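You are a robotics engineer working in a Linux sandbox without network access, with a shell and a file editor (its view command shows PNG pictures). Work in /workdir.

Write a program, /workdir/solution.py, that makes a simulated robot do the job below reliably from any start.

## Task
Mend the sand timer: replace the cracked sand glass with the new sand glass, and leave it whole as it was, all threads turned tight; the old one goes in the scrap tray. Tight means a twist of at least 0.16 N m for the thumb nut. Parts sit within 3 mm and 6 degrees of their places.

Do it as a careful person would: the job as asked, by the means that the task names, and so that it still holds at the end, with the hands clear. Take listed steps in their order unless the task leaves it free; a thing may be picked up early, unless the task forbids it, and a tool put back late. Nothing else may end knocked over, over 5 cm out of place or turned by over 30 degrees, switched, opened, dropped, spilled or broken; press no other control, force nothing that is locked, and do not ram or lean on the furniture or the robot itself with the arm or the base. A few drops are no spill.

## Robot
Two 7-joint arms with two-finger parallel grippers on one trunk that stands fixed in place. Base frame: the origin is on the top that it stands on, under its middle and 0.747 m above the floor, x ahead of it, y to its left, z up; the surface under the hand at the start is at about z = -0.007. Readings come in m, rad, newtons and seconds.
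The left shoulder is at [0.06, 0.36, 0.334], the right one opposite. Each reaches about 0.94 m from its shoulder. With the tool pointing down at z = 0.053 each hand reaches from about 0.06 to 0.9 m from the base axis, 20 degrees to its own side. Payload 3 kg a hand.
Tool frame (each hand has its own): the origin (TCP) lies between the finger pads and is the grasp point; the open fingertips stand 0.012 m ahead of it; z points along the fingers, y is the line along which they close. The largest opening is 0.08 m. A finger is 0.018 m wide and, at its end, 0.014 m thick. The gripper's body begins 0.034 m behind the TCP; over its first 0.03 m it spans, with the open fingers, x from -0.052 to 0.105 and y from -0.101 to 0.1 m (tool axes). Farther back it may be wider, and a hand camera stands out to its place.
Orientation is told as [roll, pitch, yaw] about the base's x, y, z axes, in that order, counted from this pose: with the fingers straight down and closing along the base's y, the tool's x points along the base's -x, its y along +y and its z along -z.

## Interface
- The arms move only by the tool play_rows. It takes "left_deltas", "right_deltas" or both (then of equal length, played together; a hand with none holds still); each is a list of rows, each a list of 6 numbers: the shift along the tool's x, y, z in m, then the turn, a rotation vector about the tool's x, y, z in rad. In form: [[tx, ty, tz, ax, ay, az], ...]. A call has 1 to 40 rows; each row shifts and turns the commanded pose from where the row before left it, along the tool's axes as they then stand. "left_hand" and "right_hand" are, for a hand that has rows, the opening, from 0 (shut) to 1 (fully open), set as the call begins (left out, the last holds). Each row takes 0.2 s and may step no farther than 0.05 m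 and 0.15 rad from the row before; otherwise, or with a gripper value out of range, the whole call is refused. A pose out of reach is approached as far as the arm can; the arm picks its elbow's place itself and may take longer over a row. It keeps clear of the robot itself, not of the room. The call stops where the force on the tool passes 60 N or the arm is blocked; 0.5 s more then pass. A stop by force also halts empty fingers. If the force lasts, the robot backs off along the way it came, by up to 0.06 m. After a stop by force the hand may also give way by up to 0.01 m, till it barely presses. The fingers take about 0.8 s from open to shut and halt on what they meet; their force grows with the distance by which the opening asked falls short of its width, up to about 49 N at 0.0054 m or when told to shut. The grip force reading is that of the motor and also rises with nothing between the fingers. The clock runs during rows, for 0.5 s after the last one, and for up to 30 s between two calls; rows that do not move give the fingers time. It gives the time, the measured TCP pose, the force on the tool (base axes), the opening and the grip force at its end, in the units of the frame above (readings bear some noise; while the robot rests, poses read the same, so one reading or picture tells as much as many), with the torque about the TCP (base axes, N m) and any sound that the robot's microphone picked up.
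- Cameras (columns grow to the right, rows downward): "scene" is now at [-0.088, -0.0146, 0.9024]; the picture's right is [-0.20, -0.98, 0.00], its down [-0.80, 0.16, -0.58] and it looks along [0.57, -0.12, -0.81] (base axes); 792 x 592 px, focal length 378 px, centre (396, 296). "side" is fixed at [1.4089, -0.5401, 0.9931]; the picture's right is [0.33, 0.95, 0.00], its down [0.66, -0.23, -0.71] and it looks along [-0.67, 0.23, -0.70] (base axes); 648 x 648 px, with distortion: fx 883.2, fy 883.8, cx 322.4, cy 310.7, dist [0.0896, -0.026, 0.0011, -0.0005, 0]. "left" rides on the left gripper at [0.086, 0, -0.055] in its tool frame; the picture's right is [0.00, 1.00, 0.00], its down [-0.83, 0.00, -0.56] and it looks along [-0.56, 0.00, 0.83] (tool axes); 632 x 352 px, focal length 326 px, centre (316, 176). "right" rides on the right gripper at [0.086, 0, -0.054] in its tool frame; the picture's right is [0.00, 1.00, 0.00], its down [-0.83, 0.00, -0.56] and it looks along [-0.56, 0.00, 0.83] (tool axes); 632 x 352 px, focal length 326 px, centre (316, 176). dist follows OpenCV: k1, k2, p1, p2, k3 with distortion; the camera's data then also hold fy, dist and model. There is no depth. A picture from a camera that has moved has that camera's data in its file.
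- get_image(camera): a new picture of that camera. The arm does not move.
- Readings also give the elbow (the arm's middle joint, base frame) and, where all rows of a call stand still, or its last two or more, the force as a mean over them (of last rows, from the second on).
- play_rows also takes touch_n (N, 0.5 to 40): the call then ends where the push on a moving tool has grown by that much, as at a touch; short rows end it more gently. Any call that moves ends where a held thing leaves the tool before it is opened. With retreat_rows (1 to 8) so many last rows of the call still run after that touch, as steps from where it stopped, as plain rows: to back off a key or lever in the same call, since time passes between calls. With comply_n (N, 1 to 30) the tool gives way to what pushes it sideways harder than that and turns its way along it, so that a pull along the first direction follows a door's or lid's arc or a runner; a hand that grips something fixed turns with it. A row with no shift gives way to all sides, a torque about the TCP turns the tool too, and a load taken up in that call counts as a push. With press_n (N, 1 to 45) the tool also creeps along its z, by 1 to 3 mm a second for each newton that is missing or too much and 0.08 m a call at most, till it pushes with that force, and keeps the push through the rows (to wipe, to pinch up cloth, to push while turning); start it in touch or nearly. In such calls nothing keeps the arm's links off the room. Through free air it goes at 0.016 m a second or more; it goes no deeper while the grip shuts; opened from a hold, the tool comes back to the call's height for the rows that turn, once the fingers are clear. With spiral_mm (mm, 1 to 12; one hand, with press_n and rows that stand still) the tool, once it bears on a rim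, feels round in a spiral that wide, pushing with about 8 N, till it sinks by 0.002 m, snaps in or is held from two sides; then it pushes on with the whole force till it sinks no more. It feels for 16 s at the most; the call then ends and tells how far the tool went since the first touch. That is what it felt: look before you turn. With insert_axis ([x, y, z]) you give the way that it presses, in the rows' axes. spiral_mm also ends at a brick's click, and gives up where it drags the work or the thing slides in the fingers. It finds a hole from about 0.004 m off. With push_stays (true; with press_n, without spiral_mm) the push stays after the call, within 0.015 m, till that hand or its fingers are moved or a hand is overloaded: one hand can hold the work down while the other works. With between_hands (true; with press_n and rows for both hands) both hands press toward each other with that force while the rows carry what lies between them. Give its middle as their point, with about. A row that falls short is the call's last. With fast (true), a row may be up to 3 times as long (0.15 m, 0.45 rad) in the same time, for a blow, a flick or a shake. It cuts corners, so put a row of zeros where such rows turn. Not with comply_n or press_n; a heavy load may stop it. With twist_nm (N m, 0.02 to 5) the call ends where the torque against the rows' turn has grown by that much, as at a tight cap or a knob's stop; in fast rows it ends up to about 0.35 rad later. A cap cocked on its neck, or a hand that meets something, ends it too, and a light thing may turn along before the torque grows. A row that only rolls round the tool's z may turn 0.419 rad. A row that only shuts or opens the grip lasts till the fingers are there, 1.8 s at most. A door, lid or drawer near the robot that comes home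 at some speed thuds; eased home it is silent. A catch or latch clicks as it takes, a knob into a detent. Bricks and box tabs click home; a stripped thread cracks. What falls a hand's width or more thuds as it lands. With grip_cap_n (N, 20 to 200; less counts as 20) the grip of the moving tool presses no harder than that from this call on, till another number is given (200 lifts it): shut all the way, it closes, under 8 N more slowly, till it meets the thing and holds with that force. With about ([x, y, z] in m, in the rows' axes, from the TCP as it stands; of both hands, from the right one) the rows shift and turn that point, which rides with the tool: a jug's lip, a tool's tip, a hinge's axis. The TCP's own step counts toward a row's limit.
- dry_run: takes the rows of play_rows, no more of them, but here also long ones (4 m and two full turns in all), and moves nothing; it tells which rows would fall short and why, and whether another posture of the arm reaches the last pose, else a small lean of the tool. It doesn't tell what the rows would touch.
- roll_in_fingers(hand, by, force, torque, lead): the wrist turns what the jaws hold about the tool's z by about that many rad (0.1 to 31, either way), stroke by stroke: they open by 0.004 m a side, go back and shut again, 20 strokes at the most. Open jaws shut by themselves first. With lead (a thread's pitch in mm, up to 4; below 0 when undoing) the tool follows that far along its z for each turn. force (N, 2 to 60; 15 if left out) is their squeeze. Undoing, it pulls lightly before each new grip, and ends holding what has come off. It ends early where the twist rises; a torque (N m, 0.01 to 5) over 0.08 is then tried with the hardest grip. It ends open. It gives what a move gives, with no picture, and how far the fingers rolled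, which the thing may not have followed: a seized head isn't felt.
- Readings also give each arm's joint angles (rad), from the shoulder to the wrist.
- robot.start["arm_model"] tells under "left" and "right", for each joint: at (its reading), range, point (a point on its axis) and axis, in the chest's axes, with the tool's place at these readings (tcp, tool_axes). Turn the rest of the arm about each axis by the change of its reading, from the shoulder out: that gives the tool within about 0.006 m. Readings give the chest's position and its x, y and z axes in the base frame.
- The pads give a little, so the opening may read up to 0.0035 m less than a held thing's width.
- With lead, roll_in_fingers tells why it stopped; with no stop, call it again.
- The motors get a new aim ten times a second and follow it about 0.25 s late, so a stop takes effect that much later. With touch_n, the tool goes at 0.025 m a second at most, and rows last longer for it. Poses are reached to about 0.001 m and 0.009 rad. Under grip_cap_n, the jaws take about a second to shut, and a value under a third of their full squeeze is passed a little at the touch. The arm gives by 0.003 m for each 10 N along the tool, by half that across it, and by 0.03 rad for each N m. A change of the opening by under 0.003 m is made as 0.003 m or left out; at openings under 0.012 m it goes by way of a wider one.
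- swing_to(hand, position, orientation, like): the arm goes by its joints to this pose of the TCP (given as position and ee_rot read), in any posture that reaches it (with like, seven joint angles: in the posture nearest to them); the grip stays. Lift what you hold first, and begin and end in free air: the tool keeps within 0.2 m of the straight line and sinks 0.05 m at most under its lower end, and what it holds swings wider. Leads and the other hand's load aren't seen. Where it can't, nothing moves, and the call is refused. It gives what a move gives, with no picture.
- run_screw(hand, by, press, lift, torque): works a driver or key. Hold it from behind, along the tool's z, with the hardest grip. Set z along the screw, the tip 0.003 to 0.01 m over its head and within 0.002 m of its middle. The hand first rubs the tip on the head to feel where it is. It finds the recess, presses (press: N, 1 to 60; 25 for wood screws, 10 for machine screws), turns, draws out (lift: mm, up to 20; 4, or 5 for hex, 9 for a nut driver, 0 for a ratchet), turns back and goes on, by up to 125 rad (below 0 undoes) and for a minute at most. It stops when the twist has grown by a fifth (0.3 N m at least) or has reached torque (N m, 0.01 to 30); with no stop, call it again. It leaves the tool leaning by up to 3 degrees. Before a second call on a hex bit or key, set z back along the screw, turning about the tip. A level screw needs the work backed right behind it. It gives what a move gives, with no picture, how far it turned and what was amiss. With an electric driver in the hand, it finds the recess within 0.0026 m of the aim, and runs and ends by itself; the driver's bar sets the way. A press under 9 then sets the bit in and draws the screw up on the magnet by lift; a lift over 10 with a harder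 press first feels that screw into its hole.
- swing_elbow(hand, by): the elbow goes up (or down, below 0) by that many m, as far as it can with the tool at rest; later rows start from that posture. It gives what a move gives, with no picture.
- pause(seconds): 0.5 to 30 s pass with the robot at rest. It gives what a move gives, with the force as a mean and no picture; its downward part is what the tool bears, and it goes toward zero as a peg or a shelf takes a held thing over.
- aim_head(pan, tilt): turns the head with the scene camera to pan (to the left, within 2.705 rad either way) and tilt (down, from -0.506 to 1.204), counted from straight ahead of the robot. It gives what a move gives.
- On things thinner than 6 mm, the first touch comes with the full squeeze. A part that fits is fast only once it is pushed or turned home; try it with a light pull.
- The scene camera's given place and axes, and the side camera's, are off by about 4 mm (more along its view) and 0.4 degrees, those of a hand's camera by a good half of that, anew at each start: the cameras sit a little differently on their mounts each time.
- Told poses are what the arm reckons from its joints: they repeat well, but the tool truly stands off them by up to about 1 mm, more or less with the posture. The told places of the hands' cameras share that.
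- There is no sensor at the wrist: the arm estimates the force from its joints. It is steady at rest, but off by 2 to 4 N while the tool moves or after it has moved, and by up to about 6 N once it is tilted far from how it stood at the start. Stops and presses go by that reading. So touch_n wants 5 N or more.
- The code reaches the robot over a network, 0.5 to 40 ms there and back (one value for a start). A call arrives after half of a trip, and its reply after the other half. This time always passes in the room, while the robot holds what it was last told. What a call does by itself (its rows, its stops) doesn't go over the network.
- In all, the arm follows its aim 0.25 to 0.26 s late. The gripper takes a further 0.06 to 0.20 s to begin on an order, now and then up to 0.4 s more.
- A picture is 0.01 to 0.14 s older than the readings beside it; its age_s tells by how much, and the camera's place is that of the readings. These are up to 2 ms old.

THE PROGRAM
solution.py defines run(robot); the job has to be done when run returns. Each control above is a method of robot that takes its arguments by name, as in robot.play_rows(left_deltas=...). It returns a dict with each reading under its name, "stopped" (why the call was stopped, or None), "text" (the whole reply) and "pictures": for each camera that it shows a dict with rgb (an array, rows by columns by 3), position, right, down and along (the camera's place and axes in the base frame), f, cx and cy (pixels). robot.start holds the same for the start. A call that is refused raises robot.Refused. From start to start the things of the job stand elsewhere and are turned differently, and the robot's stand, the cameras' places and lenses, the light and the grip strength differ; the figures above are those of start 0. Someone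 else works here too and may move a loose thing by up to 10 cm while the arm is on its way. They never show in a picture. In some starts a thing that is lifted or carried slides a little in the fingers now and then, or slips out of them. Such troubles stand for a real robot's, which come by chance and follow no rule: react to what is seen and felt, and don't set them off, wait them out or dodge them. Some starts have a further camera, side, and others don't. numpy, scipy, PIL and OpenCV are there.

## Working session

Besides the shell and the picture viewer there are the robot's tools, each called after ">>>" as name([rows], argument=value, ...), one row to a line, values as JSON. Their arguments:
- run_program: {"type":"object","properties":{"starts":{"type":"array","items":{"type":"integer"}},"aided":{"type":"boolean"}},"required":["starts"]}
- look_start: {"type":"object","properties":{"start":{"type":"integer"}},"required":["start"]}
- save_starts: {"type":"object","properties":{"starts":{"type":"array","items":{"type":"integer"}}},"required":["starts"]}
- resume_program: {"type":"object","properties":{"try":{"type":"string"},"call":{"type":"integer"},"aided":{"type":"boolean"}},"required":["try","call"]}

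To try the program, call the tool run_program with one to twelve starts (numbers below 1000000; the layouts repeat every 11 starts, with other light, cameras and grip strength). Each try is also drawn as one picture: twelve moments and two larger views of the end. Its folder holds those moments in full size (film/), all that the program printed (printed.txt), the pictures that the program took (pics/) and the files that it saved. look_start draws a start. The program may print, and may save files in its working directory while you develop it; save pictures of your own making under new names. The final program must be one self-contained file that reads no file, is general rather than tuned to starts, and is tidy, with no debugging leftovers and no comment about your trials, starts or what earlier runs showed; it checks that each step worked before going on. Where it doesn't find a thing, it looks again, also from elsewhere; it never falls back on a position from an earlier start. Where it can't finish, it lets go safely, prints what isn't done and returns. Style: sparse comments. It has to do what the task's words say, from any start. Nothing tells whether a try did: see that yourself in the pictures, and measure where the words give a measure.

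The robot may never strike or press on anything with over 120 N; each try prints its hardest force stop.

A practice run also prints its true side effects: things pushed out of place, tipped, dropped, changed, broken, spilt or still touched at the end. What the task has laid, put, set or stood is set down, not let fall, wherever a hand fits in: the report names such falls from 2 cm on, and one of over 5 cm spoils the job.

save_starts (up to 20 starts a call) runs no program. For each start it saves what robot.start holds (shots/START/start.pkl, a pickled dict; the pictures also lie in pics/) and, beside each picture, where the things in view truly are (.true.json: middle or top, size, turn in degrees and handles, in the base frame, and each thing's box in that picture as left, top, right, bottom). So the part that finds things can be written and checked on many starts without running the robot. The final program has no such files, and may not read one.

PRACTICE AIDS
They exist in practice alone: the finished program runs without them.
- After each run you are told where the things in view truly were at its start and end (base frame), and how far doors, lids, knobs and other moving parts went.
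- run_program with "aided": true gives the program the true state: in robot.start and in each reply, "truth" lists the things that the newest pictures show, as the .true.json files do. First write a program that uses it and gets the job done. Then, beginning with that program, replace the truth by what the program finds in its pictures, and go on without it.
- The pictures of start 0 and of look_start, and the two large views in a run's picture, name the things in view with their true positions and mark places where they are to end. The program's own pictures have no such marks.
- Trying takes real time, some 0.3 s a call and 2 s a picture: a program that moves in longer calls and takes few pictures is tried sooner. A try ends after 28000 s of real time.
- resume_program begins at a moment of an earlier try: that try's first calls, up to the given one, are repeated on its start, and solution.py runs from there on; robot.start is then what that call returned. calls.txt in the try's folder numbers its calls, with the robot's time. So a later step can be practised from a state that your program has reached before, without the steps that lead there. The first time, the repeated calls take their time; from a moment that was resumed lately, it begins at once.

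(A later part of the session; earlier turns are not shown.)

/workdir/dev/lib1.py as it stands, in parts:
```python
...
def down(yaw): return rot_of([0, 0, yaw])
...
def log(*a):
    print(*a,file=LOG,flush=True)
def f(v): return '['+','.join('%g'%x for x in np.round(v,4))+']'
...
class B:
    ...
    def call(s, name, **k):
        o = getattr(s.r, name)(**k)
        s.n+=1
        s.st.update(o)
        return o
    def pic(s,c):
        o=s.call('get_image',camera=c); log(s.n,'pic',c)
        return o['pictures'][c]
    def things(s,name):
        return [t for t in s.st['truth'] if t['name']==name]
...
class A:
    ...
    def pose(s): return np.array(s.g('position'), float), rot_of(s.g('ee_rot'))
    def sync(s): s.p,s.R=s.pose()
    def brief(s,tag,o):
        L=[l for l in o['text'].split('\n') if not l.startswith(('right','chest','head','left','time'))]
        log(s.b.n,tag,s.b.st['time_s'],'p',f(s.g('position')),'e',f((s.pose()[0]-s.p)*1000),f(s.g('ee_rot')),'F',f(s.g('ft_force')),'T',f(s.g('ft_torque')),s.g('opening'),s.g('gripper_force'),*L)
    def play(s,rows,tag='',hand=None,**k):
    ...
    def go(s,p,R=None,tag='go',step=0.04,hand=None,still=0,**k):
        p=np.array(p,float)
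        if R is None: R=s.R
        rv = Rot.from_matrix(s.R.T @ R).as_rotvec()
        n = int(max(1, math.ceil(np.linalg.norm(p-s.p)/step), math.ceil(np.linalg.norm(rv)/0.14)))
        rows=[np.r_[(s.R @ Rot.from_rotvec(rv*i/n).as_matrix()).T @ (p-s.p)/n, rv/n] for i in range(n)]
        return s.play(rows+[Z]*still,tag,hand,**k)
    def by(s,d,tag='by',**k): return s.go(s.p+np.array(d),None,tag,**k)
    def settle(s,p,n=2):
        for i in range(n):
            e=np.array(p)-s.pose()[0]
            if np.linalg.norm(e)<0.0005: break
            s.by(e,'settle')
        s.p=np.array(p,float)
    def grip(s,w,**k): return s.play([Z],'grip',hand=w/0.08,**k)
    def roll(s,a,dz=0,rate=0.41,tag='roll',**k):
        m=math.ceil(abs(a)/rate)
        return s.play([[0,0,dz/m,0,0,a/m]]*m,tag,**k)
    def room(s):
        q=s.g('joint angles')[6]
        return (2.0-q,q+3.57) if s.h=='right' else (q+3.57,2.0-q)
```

>>> resume_program(try="006_start3", call=202, aided=true)

```text
start 3: the program ran to its end; ended at 479 s after 124 calls; force stops 1, the hardest at 71 N; side effects: timer top is still touched; picture: runs/007_start3/film.png
truly, at the start (base frame, m): timer frame middle [0.544, 0.058, 0.081], turned 61.0 degrees; new sand glass middle [0.501, 0.269, 0.062], turned -107.0 degrees; top plate middle [0.544, 0.058, 0.16], turned 61.0 degrees; thumb nut middle [0.504, 0.079, 0.167], turned 61.0 degrees; thumb nut middle [0.545, 0.013, 0.167], turned 61.0 degrees; thumb nut middle [0.582, 0.081, 0.167], turned 61.0 degrees; cracked sand glass middle [0.544, 0.058, 0.084], turned 61.0 degrees; scrap tray top [0.497, -0.222, 0.0], turned 103.0 degrees; scrap tray middle [0.497, -0.222, 0.011], turned 103.0 degrees; spares board middle [0.509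, 0.312, 0.003], turned 89.0 degrees
truly, at the end (base frame, m): timer frame middle [0.543, 0.059, 0.081], turned 67.0 degrees; new sand glass middle [0.544, 0.06, 0.084], turned -107.0 degrees; cork cup middle [0.544, 0.059, 0.141], turned 66.0 degrees; top plate middle [0.544, 0.059, 0.16], turned 67.0 degrees; thumb nut middle [0.438, 0.404, 0.017], turned -166.0 degrees; thumb nut middle [0.497, 0.398, 0.016], turned -71.0 degrees; thumb nut middle [0.559, 0.398, 0.016], turned -83.0 degrees; cracked sand glass middle [0.498, -0.219, 0.058], turned 73.0 degrees; scrap tray top [0.497, -0.222, 0.0], turned 103.0 degrees; spares board middle [0.509, 0.313, 0.003], turned 89.0 degrees; scrap tray middle [0.497, -0.222, 0.011], turned 103.0 degrees; timer leaflet middle [0.173, 0.021, 0.129], turned 83.0 degrees
calls 124
```

```bash
cd /workdir; d=$(ls -d runs/* | tail -1); echo $d; grep -v -E " pic | go |settle" $d/log.txt | sed 's/ T \[[^]]*\]//; s/ e \[[^]]*\] \[[^]]*\]//; s/: the force on the tool.*//' | awk '/^  /{printf "%s",$0;next}{printf "\n%s",$0}' | tr -s ' ' | cut -c1-220
```

```text
runs/007_start3

7 by 354.6 p [0.5429,0.058,0.1491] F [0,1.7,1.6] 0.0568 0.2
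8 grip 356.1 p [0.5429,0.058,0.149] F [0.1,1.7,1.6] 0.0474 16.4 cork cu[0.543,0.058,0.141] y67 t0 cracked[0.543,0.058,0.084] y67 t0
10 by 357.7 p [0.5425,0.0582,0.1533] F [-0.9,-0.3,2.6] 0.0474 15.6 cork cu[0.542,0.058,0.145] y67 t0 cracked[0.543,0.058,0.084] y67 t0
11 by 359.4 p [0.5433,0.0579,0.1647] F [-1.9,-1.8,-1] 0.0474 15.7 cork cu[0.543,0.058,0.157] y67 t0 cracked[0.543,0.058,0.084] y67 t0
12 by 360.4 p [0.5425,0.0578,0.2252] F [0.5,-1.8,-1] 0.0474 15.8 cork cu[0.441,0.361,0.027] y66 t4
19 by 367.5 p [0.4417,0.3599,0.0324] F [-1.4,-0.8,0.5] 0.0471 18.3 stops so far: 1, the hardest at 71 N stopped in row 4 (left hand) cork cu[0.442,0.36,0.025] y66 t3
20 grip 368.5 p [0.4417,0.3599,0.0324] F [-1.4,-0.9,0.5] 0.0603 0.1 stops so far: 1, the hardest at 71 N cork cu[0.442,0.36,0.01] y66 t0
21 by 369.6 p [0.4385,0.3577,0.0828] F [1.6,1.7,-0.7] 0.0603 0.1 stops so far: 1, the hardest at 71 N cork cu[0.442,0.36,0.01] y66 t0
23 by 371.2 p [0.4295,0.3512,0.2826] F [0,0,-0.5] 0.0603 0.1 stops so far: 1, the hardest at 71 N
31 by 381.1 p [0.5436,0.0591,0.1451] F [-1.6,-1.2,2.6] 0.0421 0.0 stops so far: 1, the hardest at 71 N
32 grip 382.8 p [0.5435,0.059,0.1449] F [-1.7,-1.4,2.5] 0.0299 17.7 stops so far: 1, the hardest at 71 N cracked[0.544,0.06,0.084] y67 t1
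34 by 384.4 p [0.5436,0.0592,0.1486] F [-0.7,-1.2,0] 0.0299 18.0 stops so far: 1, the hardest at 71 N cracked[0.543,0.06,0.088] y67 t0
35 by 386.2 p [0.5436,0.0585,0.1608] F [0,-2,-1.2] 0.0299 17.4 stops so far: 1, the hardest at 71 N cracked[0.543,0.059,0.1] y67 t0
36 by 388.3 p [0.5369,0.0528,0.3105] F [-0.4,-1.6,0.7] 0.0299 17.5 stops so far: 1, the hardest at 71 N cracked[0.537,0.053,0.25] y67 t0 cracked[0.498,-0.22,0.067] y73 t3
43 by 398.0 p [0.4969,-0.2228,0.1227] F [-0.1,-0.3,1.3] 0.0288 18.3 stops so far: 1, the hardest at 71 N stopped in row 8 (left hand) cracked[0.498,-0.22,0.059] y73 t3
44 grip 398.9 p [0.4964,-0.2218,0.1225] F [-0.4,0.1,-0.2] 0.0497 0.1 stops so far: 1, the hardest at 71 N cracked[0.498,-0.219,0.058] y73 t0
45 by 400.1 p [0.4944,-0.2237,0.1719] F [0.5,1,0.5] 0.0497 0.1 stops so far: 1, the hardest at 71 N cracked[0.498,-0.219,0.058] y73 t0
47 by 401.2 p [0.4902,-0.2277,0.2723] F [0.4,-1.3,-0.6] 0.0497 0.0 stops so far: 1, the hardest at 71 N
58 by 411.4 p [0.5027,0.2707,0.1235] F [-1.2,-1.1,1] 0.0437 0.1 stops so far: 1, the hardest at 71 N
59 grip 413.1 p [0.5024,0.2705,0.1239] F [0.1,-0.4,3.6] 0.0299 17.2 stops so far: 1, the hardest at 71 N new san[0.501,0.271,0.062] y-107 t1
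61 by 414.7 p [0.502,0.2705,0.1269] F [0.4,-0.9,-1] 0.0299 16.6 stops so far: 1, the hardest at 71 N new san[0.501,0.271,0.065] y-107 t1
62 by 416.4 p [0.5016,0.2705,0.1393] F [-1.4,-0.8,-0.8] 0.0299 16.3 stops so far: 1, the hardest at 71 N new san[0.5,0.271,0.078] y-107 t1
off [-0.001 0.0001 -0.0609] timer f[0.543,0.059,0.081] y67 t0 new san[0.542,0.06,0.096] y-107 t1
74 by 426.7 p [0.5443,0.0579,0.1456] F [-2.2,0.3,0.4] 0.0299 15.6 stops so far: 1, the hardest at 71 N stopped in row 9 (left hand) timer f[0.543,0.059,0.081] y67 t0 new san[0.543,0.059,0.084] y-107 t0
75 grip 427.7 p [0.5443,0.0591,0.1455] F [-1.2,0.1,1.3] 0.0419 0.0 stops so far: 1, the hardest at 71 N timer f[0.543,0.059,0.081] y67 t0 new san[0.543,0.06,0.084] y-107 t0
76 by 428.8 p [0.5416,0.0571,0.1957] F [0.4,-2.4,0.8] 0.0419 0.0 stops so far: 1, the hardest at 71 N timer f[0.543,0.059,0.081] y67 t0 new san[0.543,0.06,0.084] y-107 t0
78 by 429.8 p [0.54,0.0545,0.2459] F [0.7,-1.5,1.3] 0.0419 0.0 stops so far: 1, the hardest at 71 N
86 by 438.1 p [0.4428,0.3611,0.019] F [-0.9,-2.9,4.6] 0.0598 0.1 stops so far: 1, the hardest at 71 N
87 grip 439.8 p [0.4438,0.3609,0.0186] F [-0.9,-2.8,3.9] 0.0476 17.4 stops so far: 1, the hardest at 71 N cork cu[0.442,0.362,0.01] y66 t0
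89 by 441.2 p [0.4433,0.3609,0.0219] F [-2,-1.5,-0.4] 0.0476 17.3 stops so far: 1, the hardest at 71 N cork cu[0.442,0.362,0.013] y66 t0
90 by 442.8 p [0.4432,0.3606,0.0341] F [-2.2,-0.7,0.6] 0.0476 17.1 stops so far: 1, the hardest at 71 N cork cu[0.442,0.362,0.025] y66 t0
off [-0.0012 0.001 -0.0092] new san[0.544,0.06,0.084] y-107 t0 cork cu[0.543,0.06,0.153] y66 t2
99 by 453.2 p [0.5452,0.059,0.1496] F [-2.1,-2.6,0.9] 0.0474 16.7 stops so far: 1, the hardest at 71 N stopped in row 8 (left hand) new san[0.544,0.06,0.084] y-107 t0 cork cu[0.544,0.06,0.141] y66 t2
100 grip 454.2 p [0.5452,0.0589,0.1496] F [-2.1,-2.6,0.6] 0.0575 0.0 stops so far: 1, the hardest at 71 N new san[0.544,0.06,0.084] y-107 t0 cork cu[0.544,0.059,0.141] y66 t0
101 by 455.3 p [0.5427,0.0576,0.1997] F [-0.9,-0.7,-1.9] 0.0575 0.0 stops so far: 1, the hardest at 71 N new san[0.544,0.06,0.084] y-107 t0 cork cu[0.544,0.059,0.141] y66 t0
111 by 464.2 p [0.4484,-0.0881,0.0209] F [-1.7,-1,1.2] 0.0453 0.1 stops so far: 1, the hardest at 71 N
112 grip 466.6 p [0.4485,-0.0881,0.0207] F [-1.6,-0.8,1.3] 0.0253 17.6 stops so far: 1, the hardest at 71 N top pla[0.447,-0.088,0.009] y67 t0
114 by 468.0 p [0.4483,-0.0884,0.0245] F [-0.8,-4.3,-0.8] 0.0253 17.6 stops so far: 1, the hardest at 71 N top pla[0.447,-0.088,0.013] y67 t0
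115 by 469.5 p [0.4478,-0.0896,0.0366] F [-0.9,1,-0.3] 0.0253 17.3 stops so far: 1, the hardest at 71 N top pla[0.446,-0.089,0.025] y67 t0
off [-0.0022 0.0004 -0.0109] timer f[0.543,0.059,0.081] y67 t0 top pla[0.535,0.051,0.238] y67 t0
123 by 479.1 p [0.5461,0.0585,0.171] F [0.1,1.9,1.5] 0.0253 16.7 stops so far: 1, the hardest at 71 N stopped in row 15 (left hand) timer f[0.543,0.059,0.081] y67 t0 top pla[0.544,0.059,0.16] y67 t0
```

```bash
cd /workdir/dev && tail -2 ../runs/007_start3/calls.txt && python3 - <<'E'
s=open('lib1.py').read()
s=s.replace("('right','chest','head','left','time')","('right','chest','head','left','time','stops so')")
open('lib1.py','w').write(s)
E
cat > e7.py <<'E'
def run(robot):
    b=B(robot); a=b.left
    zt=-0.004
    def C(n,i=0): return np.array(b.things(n)[i]['centre'])
    def nut(i):
        t=b.things('thumb nut')[i]; fr=b.things('timer frame')[0]
        log('       nut',f(t['centre']),t['yaw'],t['tilt'],'frame',f(fr['centre']),fr['yaw'],fr['tilt'])
    a.grip(0.04,grip_cap_n=200); a.by([0,0,0.08]); a.sync()
    a.go([0.544,0.059,0.25],down(0)); a.sync(); a.go([0.544,0.059,0.25],down(0)); b.pic('left')
    for k in (1,2):
        a.go([0.5,0.4,0.25],down(1.57)); b.pic('left')
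        n=C('thumb nut',k)
        a.go([n[0],n[1]+0.001,0.25],down(-1.57),hand=0.45); a.go([n[0],n[1]+0.001,0.06]); a.settle([n[0],n[1]+0.001,0.06])
        a.by([0,0,0.024-0.06],step=0.01,touch_n=10); a.grip(0); nut(k)
        a.by([0,0,0.22]); 
        a.go([0.544,0.059,0.25],down(0)); b.pic('left'); 
        c=C('timer frame'); y=math.radians(b.things('timer frame')[0]['yaw']+90+120*k)
        u=-np.array([math.cos(y),math.sin(y),0]); s=c-0.045*u
        a.go([s[0],s[1],0.21]); a.roll(-(a.room()[1]-0.3)); b.pic('left'); nut(k)
        off=C('thumb nut',k)-a.pose()[0]; log('off',off)
        p=np.array([s[0]-off[0],s[1]-off[1],0.182-off[2]]); a.go(p); a.settle(p); nut(k)
        a.by([0,0,-0.012],step=0.002,touch_n=5); nut(k); b.pic('left')
        a.by([0,0,-0.002],still=2); nut(k)
        a.roll(4.71,0.00075); nut(k)
        a.by([0,0,0.005],'pull',still=2); nut(k)
        a.by([0,0,-0.003]); nut(k)
        z=a.pose()[0][2]
        for i in range(12):
            a.grip(0.03); a.roll(-(a.room()[1]-0.3)); 
            n=C('thumb nut',k); p=np.array([n[0],n[1],n[2]+0.006]); a.settle(p,1)
            a.grip(0)
            o=a.roll(4.71,0.00075,rate=0.2,twist_nm=0.15); nut(k)
            if o['stopped']: break
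        a.grip(0.03); a.roll(-1.5); a.grip(0)
        for i in range(3): o=b.call('pause',seconds=2); a.brief('pause',o)
        c=C('timer frame'); u=c-C('thumb nut',k); u[2]=0; u/=np.linalg.norm(u)
        a.by(u*0.0012+[0,0,-0.012],step=0.003); nut(k)
        for i in range(14):
            a.play([[0,0,0,0,0,0.01 if i<8 else 0.03]]+[Z]*5,'t'); nut(k)
        o=b.call('pause',seconds=2); a.brief('pause',o); print(o['text'][:300])
        a.by(-u*0.0012+[0,0,0.012],step=0.003); nut(k)
        if k==2:
            o=b.call('roll_in_fingers',hand='left',by=1.0,torque=0.3,lead=1.0); a.brief('rif',o); nut(k); a.sync()
        a.grip(0.032); a.by([0,0,0.07]); a.go(a.p,down(0.5) if False else a.R)
        a.roll(a.room()[0]-2.8); a.sync()
    print('calls',b.n)
E
cat lib1.py e7.py > ../solution.py
```

```text
325 479.1 s play_rows
326 479.1 s get_image
```

>>> resume_program(try="007_start3", call=326, aided=true)

```text
start 3: the program ran to its end; ended at 702 s after 146 calls; force stops 3, the hardest at 71 N; side effects: none; picture: runs/008_start3/film.png
truly, at the start (base frame, m): timer frame middle [0.544, 0.058, 0.081], turned 61.0 degrees; new sand glass middle [0.501, 0.269, 0.062], turned -107.0 degrees; top plate middle [0.544, 0.058, 0.16], turned 61.0 degrees; thumb nut middle [0.504, 0.079, 0.167], turned 61.0 degrees; thumb nut middle [0.545, 0.013, 0.167], turned 61.0 degrees; thumb nut middle [0.582, 0.081, 0.167], turned 61.0 degrees; cracked sand glass middle [0.544, 0.058, 0.084], turned 61.0 degrees; scrap tray top [0.497, -0.222, 0.0], turned 103.0 degrees; scrap tray middle [0.497, -0.222, 0.011], turned 103.0 degrees; spares board middle [0.509, 0.312, 0.003], turned 89.0 degrees
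truly, at the end (base frame, m): timer frame middle [0.543, 0.059, 0.081], turned 67.0 degrees; new sand glass middle [0.544, 0.06, 0.084], turned -107.0 degrees; cork cup middle [0.544, 0.059, 0.141], turned 66.0 degrees; top plate middle [0.543, 0.06, 0.16], turned 67.0 degrees; thumb nut middle [0.438, 0.399, 0.016], turned -167.0 degrees; thumb nut middle [0.504, 0.36, 0.014], turned -71.0 degrees; thumb nut middle [0.559, 0.397, 0.016], turned -83.0 degrees; cracked sand glass middle [0.497, -0.221, 0.058], turned 67.0 degrees; scrap tray top [0.497, -0.222, 0.0], turned 103.0 degrees; spares board middle [0.509, 0.313, 0.003], turned 89.0 degrees; polishing cloth middle [0.352, 0.603, 0.023], its own corners [[0.367, 0.587, -0.003], [0.336, 0.697, 0.004], [0.325, 0.545, 0.049], [0.323, 0.487, -0.003]], 19% lying open
time_s: 605.9
left_position: [-0.0316, 0.1614, 0.2481]
left_ee_rot: [-0.019, -0.003, -2.277]
left_ft_force: [0.1, 0.4, 1.4]
left_mean force: [0.2, 0.36, 1.39]
left_ft_torque: [-0.18, 0.05, -0.01]
left_opening: 0.0
left_gripper_force: 48.2
left_joint angles: [1.026, -1.724, 0.977, 3.033, 1.005, 1.801
time_s: 693.6
left_position: [0.6222, 0.3627, 0.0205]
left_ee_rot: [-0.004, -0.002, 2.126]
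left_ft_force: [-14.2, 1.3, 26.8]
left_mean force: [-14.2, 1.2, 26.76]
left_ft_torque: [0.18, -0.32, -0.01]
left_opening: 0.0
left_gripper_force: 48.3
left_joint angles: [0.476, 0.672, -0.433, 2.105, 0.592, 0.
calls 146
```

```bash
cd /workdir; d=$(ls -d runs/* | tail -1); echo $d; cat > v/lg.sh <<'E'
#!/bin/bash
grep -v -E " pic | go |settle" $1 | sed 's/ e \[[^]]*\]//; s/(left hand)//; s/; the commanded pose.*//;s/the force on the tool changed by as much as was asked/touch/' | awk '/^  /{printf "%s",$0;next}{printf "\n%s",$0}' | tr -s ' ' | cut -c1-240
E
chmod +x v/lg.sh; v/lg.sh $d/log.txt | grep -v " grip " | sed 's/frame \[[^]]*\]/fr/' | sed -n '3,52p'
```

```text
runs/008_start3
12 by 498.2 p [0.497,0.3992,0.0238] [-0.007,-0.002,-1.566] F [-1,-0.6,1.8] T [-0.05,-0.1,-0.1] 0.0361 0.1
14 by 501.6 p [0.4989,0.3987,0.2445] [-0.007,-0.002,-1.566] F [-1.5,-0.6,-1.2] T [-0.09,-0.11,0.06] 0.023 62.7
18 roll 507.1 p [0.2327,0.1802,0.2117] [0.003,0.01,0.134] F [-0.2,-1.5,-0.7] T [0.21,-0.06,-0.12] 0.0 45.5 nut [0.504,0.36,0.014] -71.0 0 fr 67.0 0
off [ 0.2713 0.1798 -0.1977] nut [0.504,0.36,0.014] -71.0 0 fr 67.0 0
23 by 513.0 p [-0.0328,0.0398,0.355] [0.005,0.005,0.133] F [0.1,-1.7,-1] T [0.03,0.02,-0.08] 0.0 45.7 nut [0.504,0.36,0.014] -71.0 0 fr 67.0 0
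25 by 514.2 p [-0.0328,0.0398,0.355] [0.005,0.005,0.133] F [0.3,-1.5,-1.1] T [0.01,0.02,-0.07] 0.0 45.3 nut [0.504,0.36,0.014] -71.0 0 fr 67.0 0
26 roll 514.9 p [-0.0328,0.0398,0.3549] [0.005,0.005,0.124] F [-0.1,-0.8,-0.6] T [-0.05,-0.03,-0.08] 0.0 45.2 nut [0.504,0.36,0.014] -71.0 0 fr 67.0 0
27 pull 516.1 p [-0.0326,0.0398,0.3603] [0.005,0.005,0.124] F [-0.5,-1.1,0.9] T [-0.03,-0.03,-0.06] 0.0 46.4 nut [0.504,0.36,0.014] -71.0 0 fr 67.0 0
28 by 516.8 p [-0.0326,0.0398,0.3575] [0.005,0.005,0.124] F [-2.2,0.2,1.7] T [-0.23,-0.2,-0.01] 0.0 46.1 nut [0.504,0.36,0.014] -71.0 0 fr 67.0 0
30 roll 518.7 p [-0.0326,0.0398,0.3574] [0.005,0.006,0.103] F [-1.7,0.6,1.1] T [-0.31,-0.13,0.01] 0.0299 0.0
33 roll 521.4 p [-0.0326,0.0398,0.3574] [0.005,0.005,0.087] F [-2,1,1.1] T [-0.32,-0.17,-0.03] 0.0 47.8 nut [0.504,0.36,0.014] -71.0 0 fr 67.0 0
35 roll 523.2 p [-0.0326,0.0398,0.3574] [0.005,0.005,0.078] F [-1.5,-0.3,0.8] T [-0.18,-0.12,-0.03] 0.0299 0.0
38 roll 525.9 p [-0.0326,0.0398,0.3574] [0.005,0.005,0.07] F [-2.2,-0.6,1.8] T [-0.18,-0.19,-0.02] 0.0 47.8 nut [0.504,0.36,0.014] -71.0 0 fr 67.0 0
40 roll 527.8 p [-0.0326,0.0398,0.3573] [0.005,0.005,0.07] F [-2.1,-0.7,1.7] T [-0.17,-0.19,-0.03] 0.0299 0.0
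43 roll 532.8 p [-0.0154,0.1738,0.2853] [-0.004,0.009,-1.263] F [-1.5,-1.3,0] T [0.05,-0.21,-0.02] 0.0 48.0 nut [0.504,0.36,0.014] -71.0 0 fr 67.0 0
45 roll 535.1 p [-0.0154,0.1739,0.2853] [0.002,0.009,-0.297] F [-0.7,-0.7,0.5] T [0.06,-0.02,-0.19] 0.0299 0.0
48 roll 543.4 p [-0.0296,0.1521,0.2667] [0.012,-0.006,1.271] F [0.2,-1,-0.1] T [0.06,0.08,-0.01] 0.0 47.9 nut [0.504,0.36,0.014] -71.0 0 fr 67.0 0
50 roll 548.0 p [-0.0295,0.1515,0.2668] [0.009,0.007,0.33] F [-1,-1.2,0.9] T [-0.04,-0.07,0.01] 0.0299 0.0
53 roll 555.8 p [-0.0356,0.1454,0.2618] [0.016,-0.014,1.896] F [-0.9,-2.6,0.7] T [0.18,-0.23,0.1] 0.0 48.4 the left forearm leant on something, up to 15 N hardest press of base, trunk or arm so far: 37 N nut [0.504,0.36,0.014] -71.0 0 frame
55 roll 558.8 p [-0.0344,0.1457,0.2624] [-0.012,-0.012,-2.452] F [-0.8,-1.9,-2.3] T [0.17,-0.16,0.06] 0.0299 0.1 the left forearm leant on something, up to 15 N hardest press of base, trunk or arm so far: 37 N stopped in row 7 : the arm was
58 roll 561.9 p [-0.0287,0.1629,0.255] [-0.009,-0.014,-2.953] F [-1,-0.6,-2] T [0.15,-0.27,0.06] 0.0 48.1 hardest press of base, trunk or arm so far: 37 N nut [0.504,0.36,0.014] -71.0 0 fr 67.0 0
60 roll 564.0 p [-0.0284,0.1627,0.2549] [-0.019,-0.007,-2.016] F [0.5,-2,0] T [0.22,-0.07,0.02] 0.0299 0.1 hardest press of base, trunk or arm so far: 37 N
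63 roll 566.9 p [-0.0303,0.1635,0.2537] [-0.019,-0.007,-2.19] F [-0.2,-0.2,1.2] T [-0.05,-0.15,0.15] 0.0 48.1 hardest press of base, trunk or arm so far: 37 N stopped in row 3 : the torque grew by the amount asked nut [0.504,0.36,0.014] -71
65 roll 568.8 p [-0.0302,0.1634,0.2537] [-0.019,-0.005,-2.017] F [-1.5,1.8,-0.4] T [-0.32,-0.21,0.16] 0.0299 0.0 hardest press of base, trunk or arm so far: 37 N
67 pause 572.5 p [-0.0303,0.1634,0.2536] [-0.019,-0.005,-2.019] F [-1.6,1.8,-0.5] T [-0.33,-0.21,0.15] 0.0 48.4 hardest press of base, trunk or arm so far: 37 N
68 pause 575.0 p [-0.0302,0.1634,0.2536] [-0.019,-0.005,-2.019] F [-1.5,1.9,-0.6] T [-0.34,-0.19,0.16] 0.0 48.2 hardest press of base, trunk or arm so far: 37 N
69 pause 577.6 p [-0.0303,0.1634,0.2536] [-0.019,-0.005,-2.019] F [-1.6,1.9,-0.5] T [-0.32,-0.2,0.16] 0.0 48.2 hardest press of base, trunk or arm so far: 37 N
70 by 578.9 p [-0.0315,0.1612,0.2478] [-0.025,0.002,-2.019] F [0,-1.2,1.2] T [0.05,-0.06,0.14] 0.0 47.8 hardest press of base, trunk or arm so far: 37 N nut [0.504,0.36,0.014] -71.0 0 fr 67.0 0
71 t 580.6 p [-0.0315,0.1612,0.2478] [-0.025,0.002,-2.028] F [-0.1,-1,1.5] T [0.02,-0.06,0.08] 0.0 47.5 hardest press of base, trunk or arm so far: 37 N nut [0.504,0.36,0.014] -71.0 0 fr 67.0 0
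72 t 582.4 p [-0.0315,0.1612,0.2477] [-0.024,0.001,-2.037] F [0.8,-1.4,2.2] T [0.08,0.07,0.11] 0.0 48.0 hardest press of base, trunk or arm so far: 37 N nut [0.504,0.36,0.014] -71.0 0 fr 67.0 0
73 t 584.1 p [-0.0314,0.1612,0.2477] [-0.024,0.002,-2.046] F [0.9,-2.5,0.8] T [0.2,0.1,0.12] 0.0 48.3 hardest press of base, trunk or arm so far: 37 N nut [0.504,0.36,0.014] -71.0 0 fr 67.0 0
74 t 585.9 p [-0.0314,0.1611,0.2477] [-0.024,0.002,-2.059] F [-1.3,-1.4,0.1] T [0.09,-0.17,0.07] 0.0 48.4 hardest press of base, trunk or arm so far: 37 N nut [0.504,0.36,0.014] -71.0 0 fr 67.0 0
75 t 587.6 p [-0.0314,0.1611,0.2476] [-0.024,0.001,-2.068] F [-1.5,-1.4,-0.7] T [0.08,-0.18,0.05] 0.0 47.9 hardest press of base, trunk or arm so far: 37 N nut [0.504,0.36,0.014] -71.0 0 fr 67.0 0
76 t 589.4 p [-0.0314,0.1611,0.2476] [-0.024,0.002,-2.077] F [-1.9,-1.3,0.4] T [0.05,-0.2,0.05] 0.0 47.6 hardest press of base, trunk or arm so far: 37 N nut [0.504,0.36,0.014] -71.0 0 fr 67.0 0
77 t 591.1 p [-0.0314,0.1611,0.2476] [-0.024,0.002,-2.086] F [-1.5,-0.4,0.9] T [-0.03,-0.15,0.04] 0.0 47.8 hardest press of base, trunk or arm so far: 37 N nut [0.504,0.36,0.014] -71.0 0 fr 67.0 0
78 t 592.9 p [-0.0313,0.1611,0.2475] [-0.023,0.002,-2.1] F [-0.7,0.3,1.1] T [-0.1,-0.08,0.03] 0.0 48.1 hardest press of base, trunk or arm so far: 37 N nut [0.504,0.36,0.014] -71.0 0 fr 67.0 0
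79 t 594.6 p [-0.0316,0.1614,0.2484] [-0.024,0.002,-2.126] F [-2.8,0.1,-1] T [-0.09,-0.29,0.08] 0.0 47.5 hardest press of base, trunk or arm so far: 37 N nut [0.504,0.36,0.014] -71.0 0 fr 67.0 0
80 t 596.4 p [-0.0316,0.1613,0.2484] [-0.023,0.002,-2.155] F [0.8,-0.6,0.7] T [-0.04,0.03,0.03] 0.0 47.9 hardest press of base, trunk or arm so far: 37 N nut [0.504,0.36,0.014] -71.0 0 fr 67.0 0
81 t 598.1 p [-0.0316,0.1612,0.2483] [-0.023,0.002,-2.189] F [-0.8,-2.4,1.2] T [0.13,-0.12,0.03] 0.0 48.2 hardest press of base, trunk or arm so far: 37 N nut [0.504,0.36,0.014] -71.0 0 fr 67.0 0
82 t 599.9 p [-0.0316,0.1614,0.2481] [-0.022,0.002,-2.22] F [-1,-1.3,1.2] T [0.05,-0.18,0.01] 0.0 48.8 hardest press of base, trunk or arm so far: 37 N nut [0.504,0.36,0.014] -71.0 0 fr 67.0 0
83 t 601.6 p [-0.0316,0.1615,0.2481] [-0.016,-0.005,-2.246] F [-0.4,-0.7,2.1] T [0.03,-0.05,0.03] 0.0 47.9 hardest press of base, trunk or arm so far: 37 N nut [0.504,0.36,0.014] -71.0 0 fr 67.0 0
84 t 603.4 p [-0.0316,0.1614,0.2481] [-0.019,-0.003,-2.277] F [0.4,0.4,1.3] T [-0.17,0.08,0] 0.0 48.2 hardest press of base, trunk or arm so far: 37 N nut [0.504,0.36,0.014] -71.0 0 fr 67.0 0
85 pause 605.9 p [-0.0316,0.1614,0.2481] [-0.019,-0.003,-2.277] F [0.1,0.4,1.4] T [-0.18,0.05,-0.01] 0.0 48.2 hardest press of base, trunk or arm so far: 37 N
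86 by 607.5 p [-0.0311,0.1618,0.2594] [-0.019,-0.003,-2.277] F [0,-1.4,-1] T [0.01,-0.07,-0.13] 0.0 47.7 hardest press of base, trunk or arm so far: 37 N nut [0.504,0.36,0.014] -71.0 0 fr 67.0 0
88 by 609.6 p [-0.0297,0.1615,0.3302] [-0.019,-0.005,-2.277] F [-1,-1.1,-0.9] T [-0.03,0.04,-0.03] 0.032 0.1 hardest press of base, trunk or arm so far: 37 N
90 roll 611.1 p [-0.0295,0.1614,0.3301] [-0.021,0.002,-1.979] F [-0.6,1.8,-0.1] T [-0.25,-0.08,-0.15] 0.032 0.1 hardest press of base, trunk or arm so far: 37 N
97 by 616.7 p [0.0363,0.197,0.3194] [-0.021,-0.003,-2.647] F [-0.6,-1.5,0.8] T [0.16,-0.2,0.06] 0.0361 0.1 hardest press of base, trunk or arm so far: 37 N
99 by 619.6 p [0.0403,0.1933,0.5401] [-0.017,-0.007,-2.648] F [-0.6,-1.3,-2] T [0.06,-0.05,-0.01] 0.0 48.1 hardest press of base, trunk or arm so far: 37 N
103 roll 623.9 p [-0.0364,0.1493,0.539] [-0.016,0.009,-1.611] F [-1,-1.6,0.7] T [0.03,-0.14,0.1] 0.0 0.1 the left forearm leant on something, up to 71 N hardest press of base, trunk or arm so far: 37 N stopped in row 3 : the arm was blocked
off [ 0.5954 0.2487 -0.523 ] nut [0.559,0.398,0.016] -83.0 12 fr 67.0 0
```

```bash
cd /workdir; sed -n '11,20p' runs/008_start3/log.txt | cut -c1-420
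```

```text
11 settle 496.2 p [0.4974,0.3994,0.0597] e [-1.2,0.3,-0.6] [-0.007,-0.002,-1.566] F [-0.6,-1.6,-0.3] T [0.17,-0.22,-0.09] 0.0361 0.0
12 by 498.2 p [0.497,0.3992,0.0238] e [0,0.2,-0.2] [-0.007,-0.002,-1.566] F [-1,-0.6,1.8] T [-0.05,-0.1,-0.1] 0.0361 0.1
13 grip 499.1 p [0.497,0.3992,0.0238] e [0,0.2,-0.2] [-0.007,-0.002,-1.566] F [-0.9,-0.5,2.2] T [-0.08,-0.07,-0.1] 0.023 63.1
       nut [0.497,0.398,0.016] -72.0 12 frame [0.543,0.059,0.081] 67.0 0
14 by 501.6 p [0.4989,0.3987,0.2445] e [1.9,-0.3,0.5] [-0.007,-0.002,-1.566] F [-1.5,-0.6,-1.2] T [-0.09,-0.11,0.06] 0.023 62.7
15 go 502.6 p [0.5094,0.3237,0.2453] e [-34.6,264.7,-4.7] [-0.005,0.007,-1.215] F [-1.5,-0.4,0.3] T [-0.04,-0.11,-0.03] 0.0 45.8 heard: thud stopped in row 3 (left hand): the held thing left the tool; the commanded pose is now the measured one
16 pic left
17 go 505.8 p [0.2316,0.1796,0.2114] e [-316.884,165.265,1.4] [-0.009,0.007,-1.213] F [1.4,-1.9,1.7] T [0.05,0.14,0.04] 0.0 45.4
18 roll 507.1 p [0.2327,0.1802,0.2117] e [-315.784,165.865,1.7] [0.003,0.01,0.134] F [-0.2,-1.5,-0.7] T [0.21,-0.06,-0.12] 0.0 45.5
19 pic left
```

```bash
cd /workdir/dev && python3 - <<'E'
s=open('e7.py').read()
old=s[s.index("        a.go([0.5,0.4,0.25],down(1.57))"):s.index("        c=C('timer frame'); y=")]
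new='''        for att in range(3):
            a.go([0.5,0.4,0.25],down(-1.57),hand=0.45); b.pic('left')
            n=C('thumb nut',k)
            a.go([n[0],n[1],0.25]); a.go([n[0],n[1],0.06]); a.settle([n[0],n[1],0.06])
            a.by([0,0,0.021-0.06],step=0.01,touch_n=10); a.grip(0); nut(k)
            if a.by([0,0,0.22])['stopped']: a.sync(); continue
            if a.go([0.544,0.059,0.25],down(0))['stopped']: a.sync(); continue
            b.pic('left'); break
'''
s=s.replace(old,new).replace("for k in (1,2)","for k in (2,1)").replace("if k==2:","if k==1:").replace("; print(o['text'][:300])","")
s=s.replace("log('off',off)","log('off',off)\n        if np.linalg.norm(off)>0.03: return")
open('e7.py','w').write(s)
E
cat lib1.py e7.py > ../solution.py
```

```text
(no output)
```

>>> resume_program(try="007_start3", call=326, aided=true)

```text
start 3: the program ran to its end; ended at 655 s after 116 calls; force stops 1, the hardest at 83 N; side effects: none; picture: runs/009_start3/film.png
truly, at the start (base frame, m): timer frame middle [0.544, 0.058, 0.081], turned 61.0 degrees; new sand glass middle [0.501, 0.269, 0.062], turned -107.0 degrees; top plate middle [0.544, 0.058, 0.16], turned 61.0 degrees; thumb nut middle [0.504, 0.079, 0.167], turned 61.0 degrees; thumb nut middle [0.545, 0.013, 0.167], turned 61.0 degrees; thumb nut middle [0.582, 0.081, 0.167], turned 61.0 degrees; cracked sand glass middle [0.544, 0.058, 0.084], turned 61.0 degrees; scrap tray top [0.497, -0.222, 0.0], turned 103.0 degrees; scrap tray middle [0.497, -0.222, 0.011], turned 103.0 degrees; spares board middle [0.509, 0.312, 0.003], turned 89.0 degrees
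truly, at the end (base frame, m): timer frame middle [0.51, 0.018, 0.081], turned 68.0 degrees; new sand glass middle [0.51, 0.018, 0.084], turned -105.0 degrees; cork cup middle [0.51, 0.016, 0.141], turned 65.0 degrees; top plate middle [0.509, 0.019, 0.16], turned 68.0 degrees; thumb nut middle [0.438, 0.403, 0.017], turned -167.0 degrees; thumb nut middle [0.534, -0.089, 0.008], turned -100.0 degrees; thumb nut middle [0.601, 0.07, 0.006], turned -135.0 degrees; cracked sand glass middle [0.497, -0.221, 0.058], turned 67.0 degrees; scrap tray top [0.497, -0.222, 0.0], turned 103.0 degrees; scrap tray middle [0.497, -0.222, 0.011], turned 103.0 degrees; timer leaflet middle [0.173, 0.021, 0.129], turned 83.0 degrees; spares board middle [0.509, 0.313, 0.003], turned 89.0 degrees
calls 116
```

```bash
cd /workdir; d=$(ls -d runs/* | tail -1); echo $d; grep -c "left the tool" $d/log.txt; v/lg.sh $d/log.txt | grep -v " grip " | sed 's/frame \[[^]]*\]/fr/; s/\] \[[^,]*,[^,]*,/] [/; s/T \[[^,]*,[^,]*,/T[/' | grep -v "roll.* 0.0[0-9]* 0\.[0-9]$" | sed -n '3,50p' | cut -c1-170
```

```text
runs/009_start3
0
12 by 494.0 p [0.5584,0.3984,0.0217] [-1.571] F [-0.3,-0.5,1.9] T[0.17] 0.0361 0.1
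14 by 497.5 p [0.5606,0.3975,0.2418] [-1.569] F [0,-0.7,-0.5] T[0.04] 0.0228 63.0
18 roll 503.3 p [0.5812,0.0858,0.2102] [1.32] F [0.7,-1.3,-1.1] T[-0.14] 0.0228 63.3 nut [0.581,0.087,0.205] 83.0 12 fr 67.0 0
off [-0.0002 0.0012 -0.0052] nut [0.579,0.085,0.182] 84.0 12 fr 67.0 0
23 by 507.9 p [0.5794,0.0849,0.1828] [1.33] F [-0.4,-2,1.7] T[-0.15] 0.0228 62.5 stopped in row 5 : touch nut [0.579,0.086,0.177] 84.0 12 fr 67.0 0
25 by 509.1 p [0.5791,0.085,0.1827] [1.33] F [0.1,-1.5,5.3] T[-0.15] 0.0225 63.3 nut [0.579,0.086,0.177] 83.0 12 fr 67.0 0
26 roll 512.1 p [0.579,0.0855,0.1795] [2.91] F [-0.3,-0.5,2.4] T[0.12] 0.0225 63.5 nut [0.578,0.086,0.174] 174.0 9 fr 67.0 0
27 pull 513.2 p [0.5788,0.0851,0.1843] [2.904] F [-1.5,0.3,-1.9] T[0.04] 0.0225 63.2 nut [0.578,0.086,0.179] 173.0 9 fr 68.0 0
28 by 514.0 p [0.5789,0.0856,0.1816] [2.906] F [-1.2,-0.3,-0.7] T[0.07] 0.0225 62.9 nut [0.578,0.086,0.176] 173.0 9 fr 68.0 0
33 roll 524.6 p [0.5787,0.0449,0.1742] [-1.455] F [-0.7,-0.4,0.1] T[0.18] 0.0 48.2 stopped in row 14 : the torque grew by the amount asked nut [0.573,0.017,0.168] 143.0 9
37 pause 530.8 p [0.5787,0.0449,0.1744] [0.04] F [-0.6,-0.2,-0.3] T[-0.12] 0.0 47.9
38 pause 533.3 p [0.5787,0.0449,0.1744] [0.04] F [-0.6,-0.3,-0.2] T[-0.11] 0.0 47.5
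39 pause 535.8 p [0.5787,0.0449,0.1744] [0.04] F [-0.5,-0.4,-0.3] T[-0.11] 0.0 47.6
40 by 537.4 p [0.581,0.0438,0.1689] [0.04] F [-1.1,2.5,14.6] T[0.05] 0.0 47.8 nut [0.601,0.07,0.006] -135.0 180 fr 74.0 1
41 t 539.1 p [0.5811,0.0437,0.1689] [0.031] F [-1.4,1.2,15] T[0.08] 0.0 47.8 nut [0.601,0.07,0.006] -135.0 180 fr 74.0 1
42 t 540.9 p [0.5802,0.0437,0.169] [0.026] F [-0.8,1.4,15.5] T[0.07] 0.0 48.2 nut [0.601,0.07,0.006] -135.0 180 fr 74.0 0
43 t 542.6 p [0.5804,0.0436,0.1689] [0.014] F [-2.2,1.2,15.3] T[0.1] 0.0 47.7 nut [0.601,0.07,0.006] -135.0 180 fr 74.0 0
44 t 544.4 p [0.5805,0.0434,0.1689] [0.007] F [-3.2,0.3,15.6] T[0.1] 0.0 48.0 nut [0.601,0.07,0.006] -135.0 180 fr 74.0 1
45 t 546.1 p [0.581,0.0434,0.1689] [-0.005] F [-1.6,-1.4,14.3] T[0.09] 0.0 47.6 nut [0.601,0.07,0.006] -135.0 180 fr 74.0 1
46 t 547.9 p [0.5812,0.0433,0.1689] [-0.012] F [-1.5,-1.5,13.4] T[0.11] 0.0 47.4 nut [0.601,0.07,0.006] -135.0 180 fr 74.0 1
47 t 549.6 p [0.5806,0.0433,0.169] [-0.028] F [-2.4,-0.4,13.4] T[0.08] 0.0 47.3 nut [0.601,0.07,0.006] -135.0 180 fr 74.0 1
48 t 551.4 p [0.5808,0.0432,0.1689] [-0.033] F [-1.5,-1.2,14.1] T[0.05] 0.0 47.5 nut [0.601,0.07,0.006] -135.0 180 fr 74.0 1
49 t 553.1 p [0.5807,0.043,0.1689] [-0.066] F [-2.9,-3.9,16] T[0.07] 0.0 47.6 nut [0.601,0.07,0.006] -135.0 180 fr 74.0 1
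50 t 554.9 p [0.5803,0.043,0.169] [-0.091] F [-0.9,-2.9,13.3] T[0.1] 0.0 47.7 nut [0.601,0.07,0.006] -135.0 180 fr 74.0 1
51 t 556.6 p [0.5801,0.0427,0.169] [-0.126] F [-2.2,-0.9,15.1] T[0.07] 0.0 48.0 nut [0.601,0.07,0.006] -135.0 180 fr 74.0 1
52 t 558.4 p [0.5805,0.0427,0.169] [-0.153] F [-4.7,-3,13.7] T[0.11] 0.0 47.3 nut [0.601,0.07,0.006] -135.0 180 fr 74.0 1
53 t 560.1 p [0.5801,0.0427,0.169] [-0.183] F [0.1,-3.3,12.6] T[0.17] 0.0 47.9 nut [0.601,0.07,0.006] -135.0 180 fr 74.0 1
54 t 561.9 p [0.5808,0.0427,0.1689] [-0.216] F [-1.1,-3.6,13.8] T[0.19] 0.0 48.0 nut [0.601,0.07,0.006] -135.0 180 fr 74.0 1
55 pause 564.4 p [0.5808,0.0428,0.1689] [-0.216] F [-0.9,-3.5,13.7] T[0.2] 0.0 47.4
56 by 566.0 p [0.579,0.0452,0.1735] [-0.216] F [-1.9,-1.6,0.7] T[0.07] 0.0 47.8 nut [0.601,0.07,0.006] -135.0 180 fr 74.0 0
58 by 568.2 p [0.5785,0.0451,0.2446] [-0.216] F [0.6,1.6,-2.3] T[-0.08] 0.032 0.1
67 by 580.1 p [0.4967,0.3982,0.0215] [-1.564] F [-0.7,-2.5,1.5] T[0.04] 0.0361 0.1
69 by 583.8 p [0.4974,0.3974,0.2409] [-1.564] F [-0.9,-1.1,0] T[0.02] 0.023 62.8
73 roll 589.7 p [0.5473,-0.0063,0.2092] [1.086] F [-0.8,-1.9,-0.6] T[0.1] 0.023 62.8 nut [0.547,-0.006,0.204] 81.0 12 fr 74.0 0
off [-0.0003 0.0003 -0.0052] nut [0.545,-0.006,0.182] 81.0 12 fr 74.0 0
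78 by 593.5 p [0.5452,-0.0066,0.1824] [1.094] F [-1.1,-0.8,3.6] T[0.06] 0.023 63.3 stopped in row 5 : touch nut [0.545,-0.006,0.177] 81.0 12 fr 74.0 0
80 by 594.7 p [0.5454,-0.0067,0.1824] [1.094] F [-2.1,-0.1,7.6] T[0.07] 0.023 63.1 nut [0.545,-0.006,0.177] 81.0 12 fr 74.0 0
81 roll 597.6 p [0.5445,-0.0068,0.1796] [2.67] F [-1.1,-1.5,1] T[0.09] 0.023 62.9 nut [0.544,-0.007,0.174] 171.0 10 fr 72.0 0
82 pull 598.8 p [0.5457,-0.0073,0.1848] [2.672] F [-0.4,-0.7,-0.3] T[0.01] 0.023 62.8 nut [0.545,-0.007,0.18] 172.0 11 fr 71.0 0
83 by 599.5 p [0.5455,-0.0072,0.1843] [2.664] F [-0.4,-0.4,5.6] T[-0.01] 0.023 63.8 nut [0.545,-0.007,0.179] 171.0 11 fr 71.0 0
85 roll 603.7 p [0.5448,-0.0074,0.1812] [0.89] F [-0.3,-2,0.2] T[0.08] 0.0301 0.0 heard: thud
88 roll 607.8 p [0.552,-0.0223,0.1694] [-0.192] F [-1.2,-1.1,2.2] T[0.16] 0.0 46.5 stopped in row 7 : the torque grew by the amount asked nut [0.534,-0.089,0.008] -100.0 
92 pause 613.5 p [0.5515,-0.0228,0.1696] [1.3] F [-2,0,1.6] T[-0.17] 0.0 48.0
93 pause 616.1 p [0.5515,-0.0228,0.1696] [1.3] F [-2,-0.1,1.7] T[-0.16] 0.0 48.2
94 pause 618.6 p [0.5515,-0.0228,0.1696] [1.3] F [-1.9,-0.1,1.7] T[-0.16] 0.0 47.8
95 by 620.2 p [0.5547,-0.0241,0.1665] [1.3] F [-0.7,-0.1,19.2] T[-0.1] 0.0 48.0 nut [0.534,-0.089,0.008] -100.0 90 fr 68.0 0
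96 t 621.9 p [0.5546,-0.0242,0.1665] [1.293] F [-2.1,-0.4,18.4] T[-0.07] 0.0 48.6 nut [0.534,-0.089,0.008] -100.0 90 fr 68.0 0
97 t 623.6 p [0.5546,-0.0243,0.1665] [1.286] F [-1.3,-0.7,18.3] T[-0.04] 0.0 48.3 nut [0.534,-0.089,0.008] -100.0 90 fr 68.0 0
```

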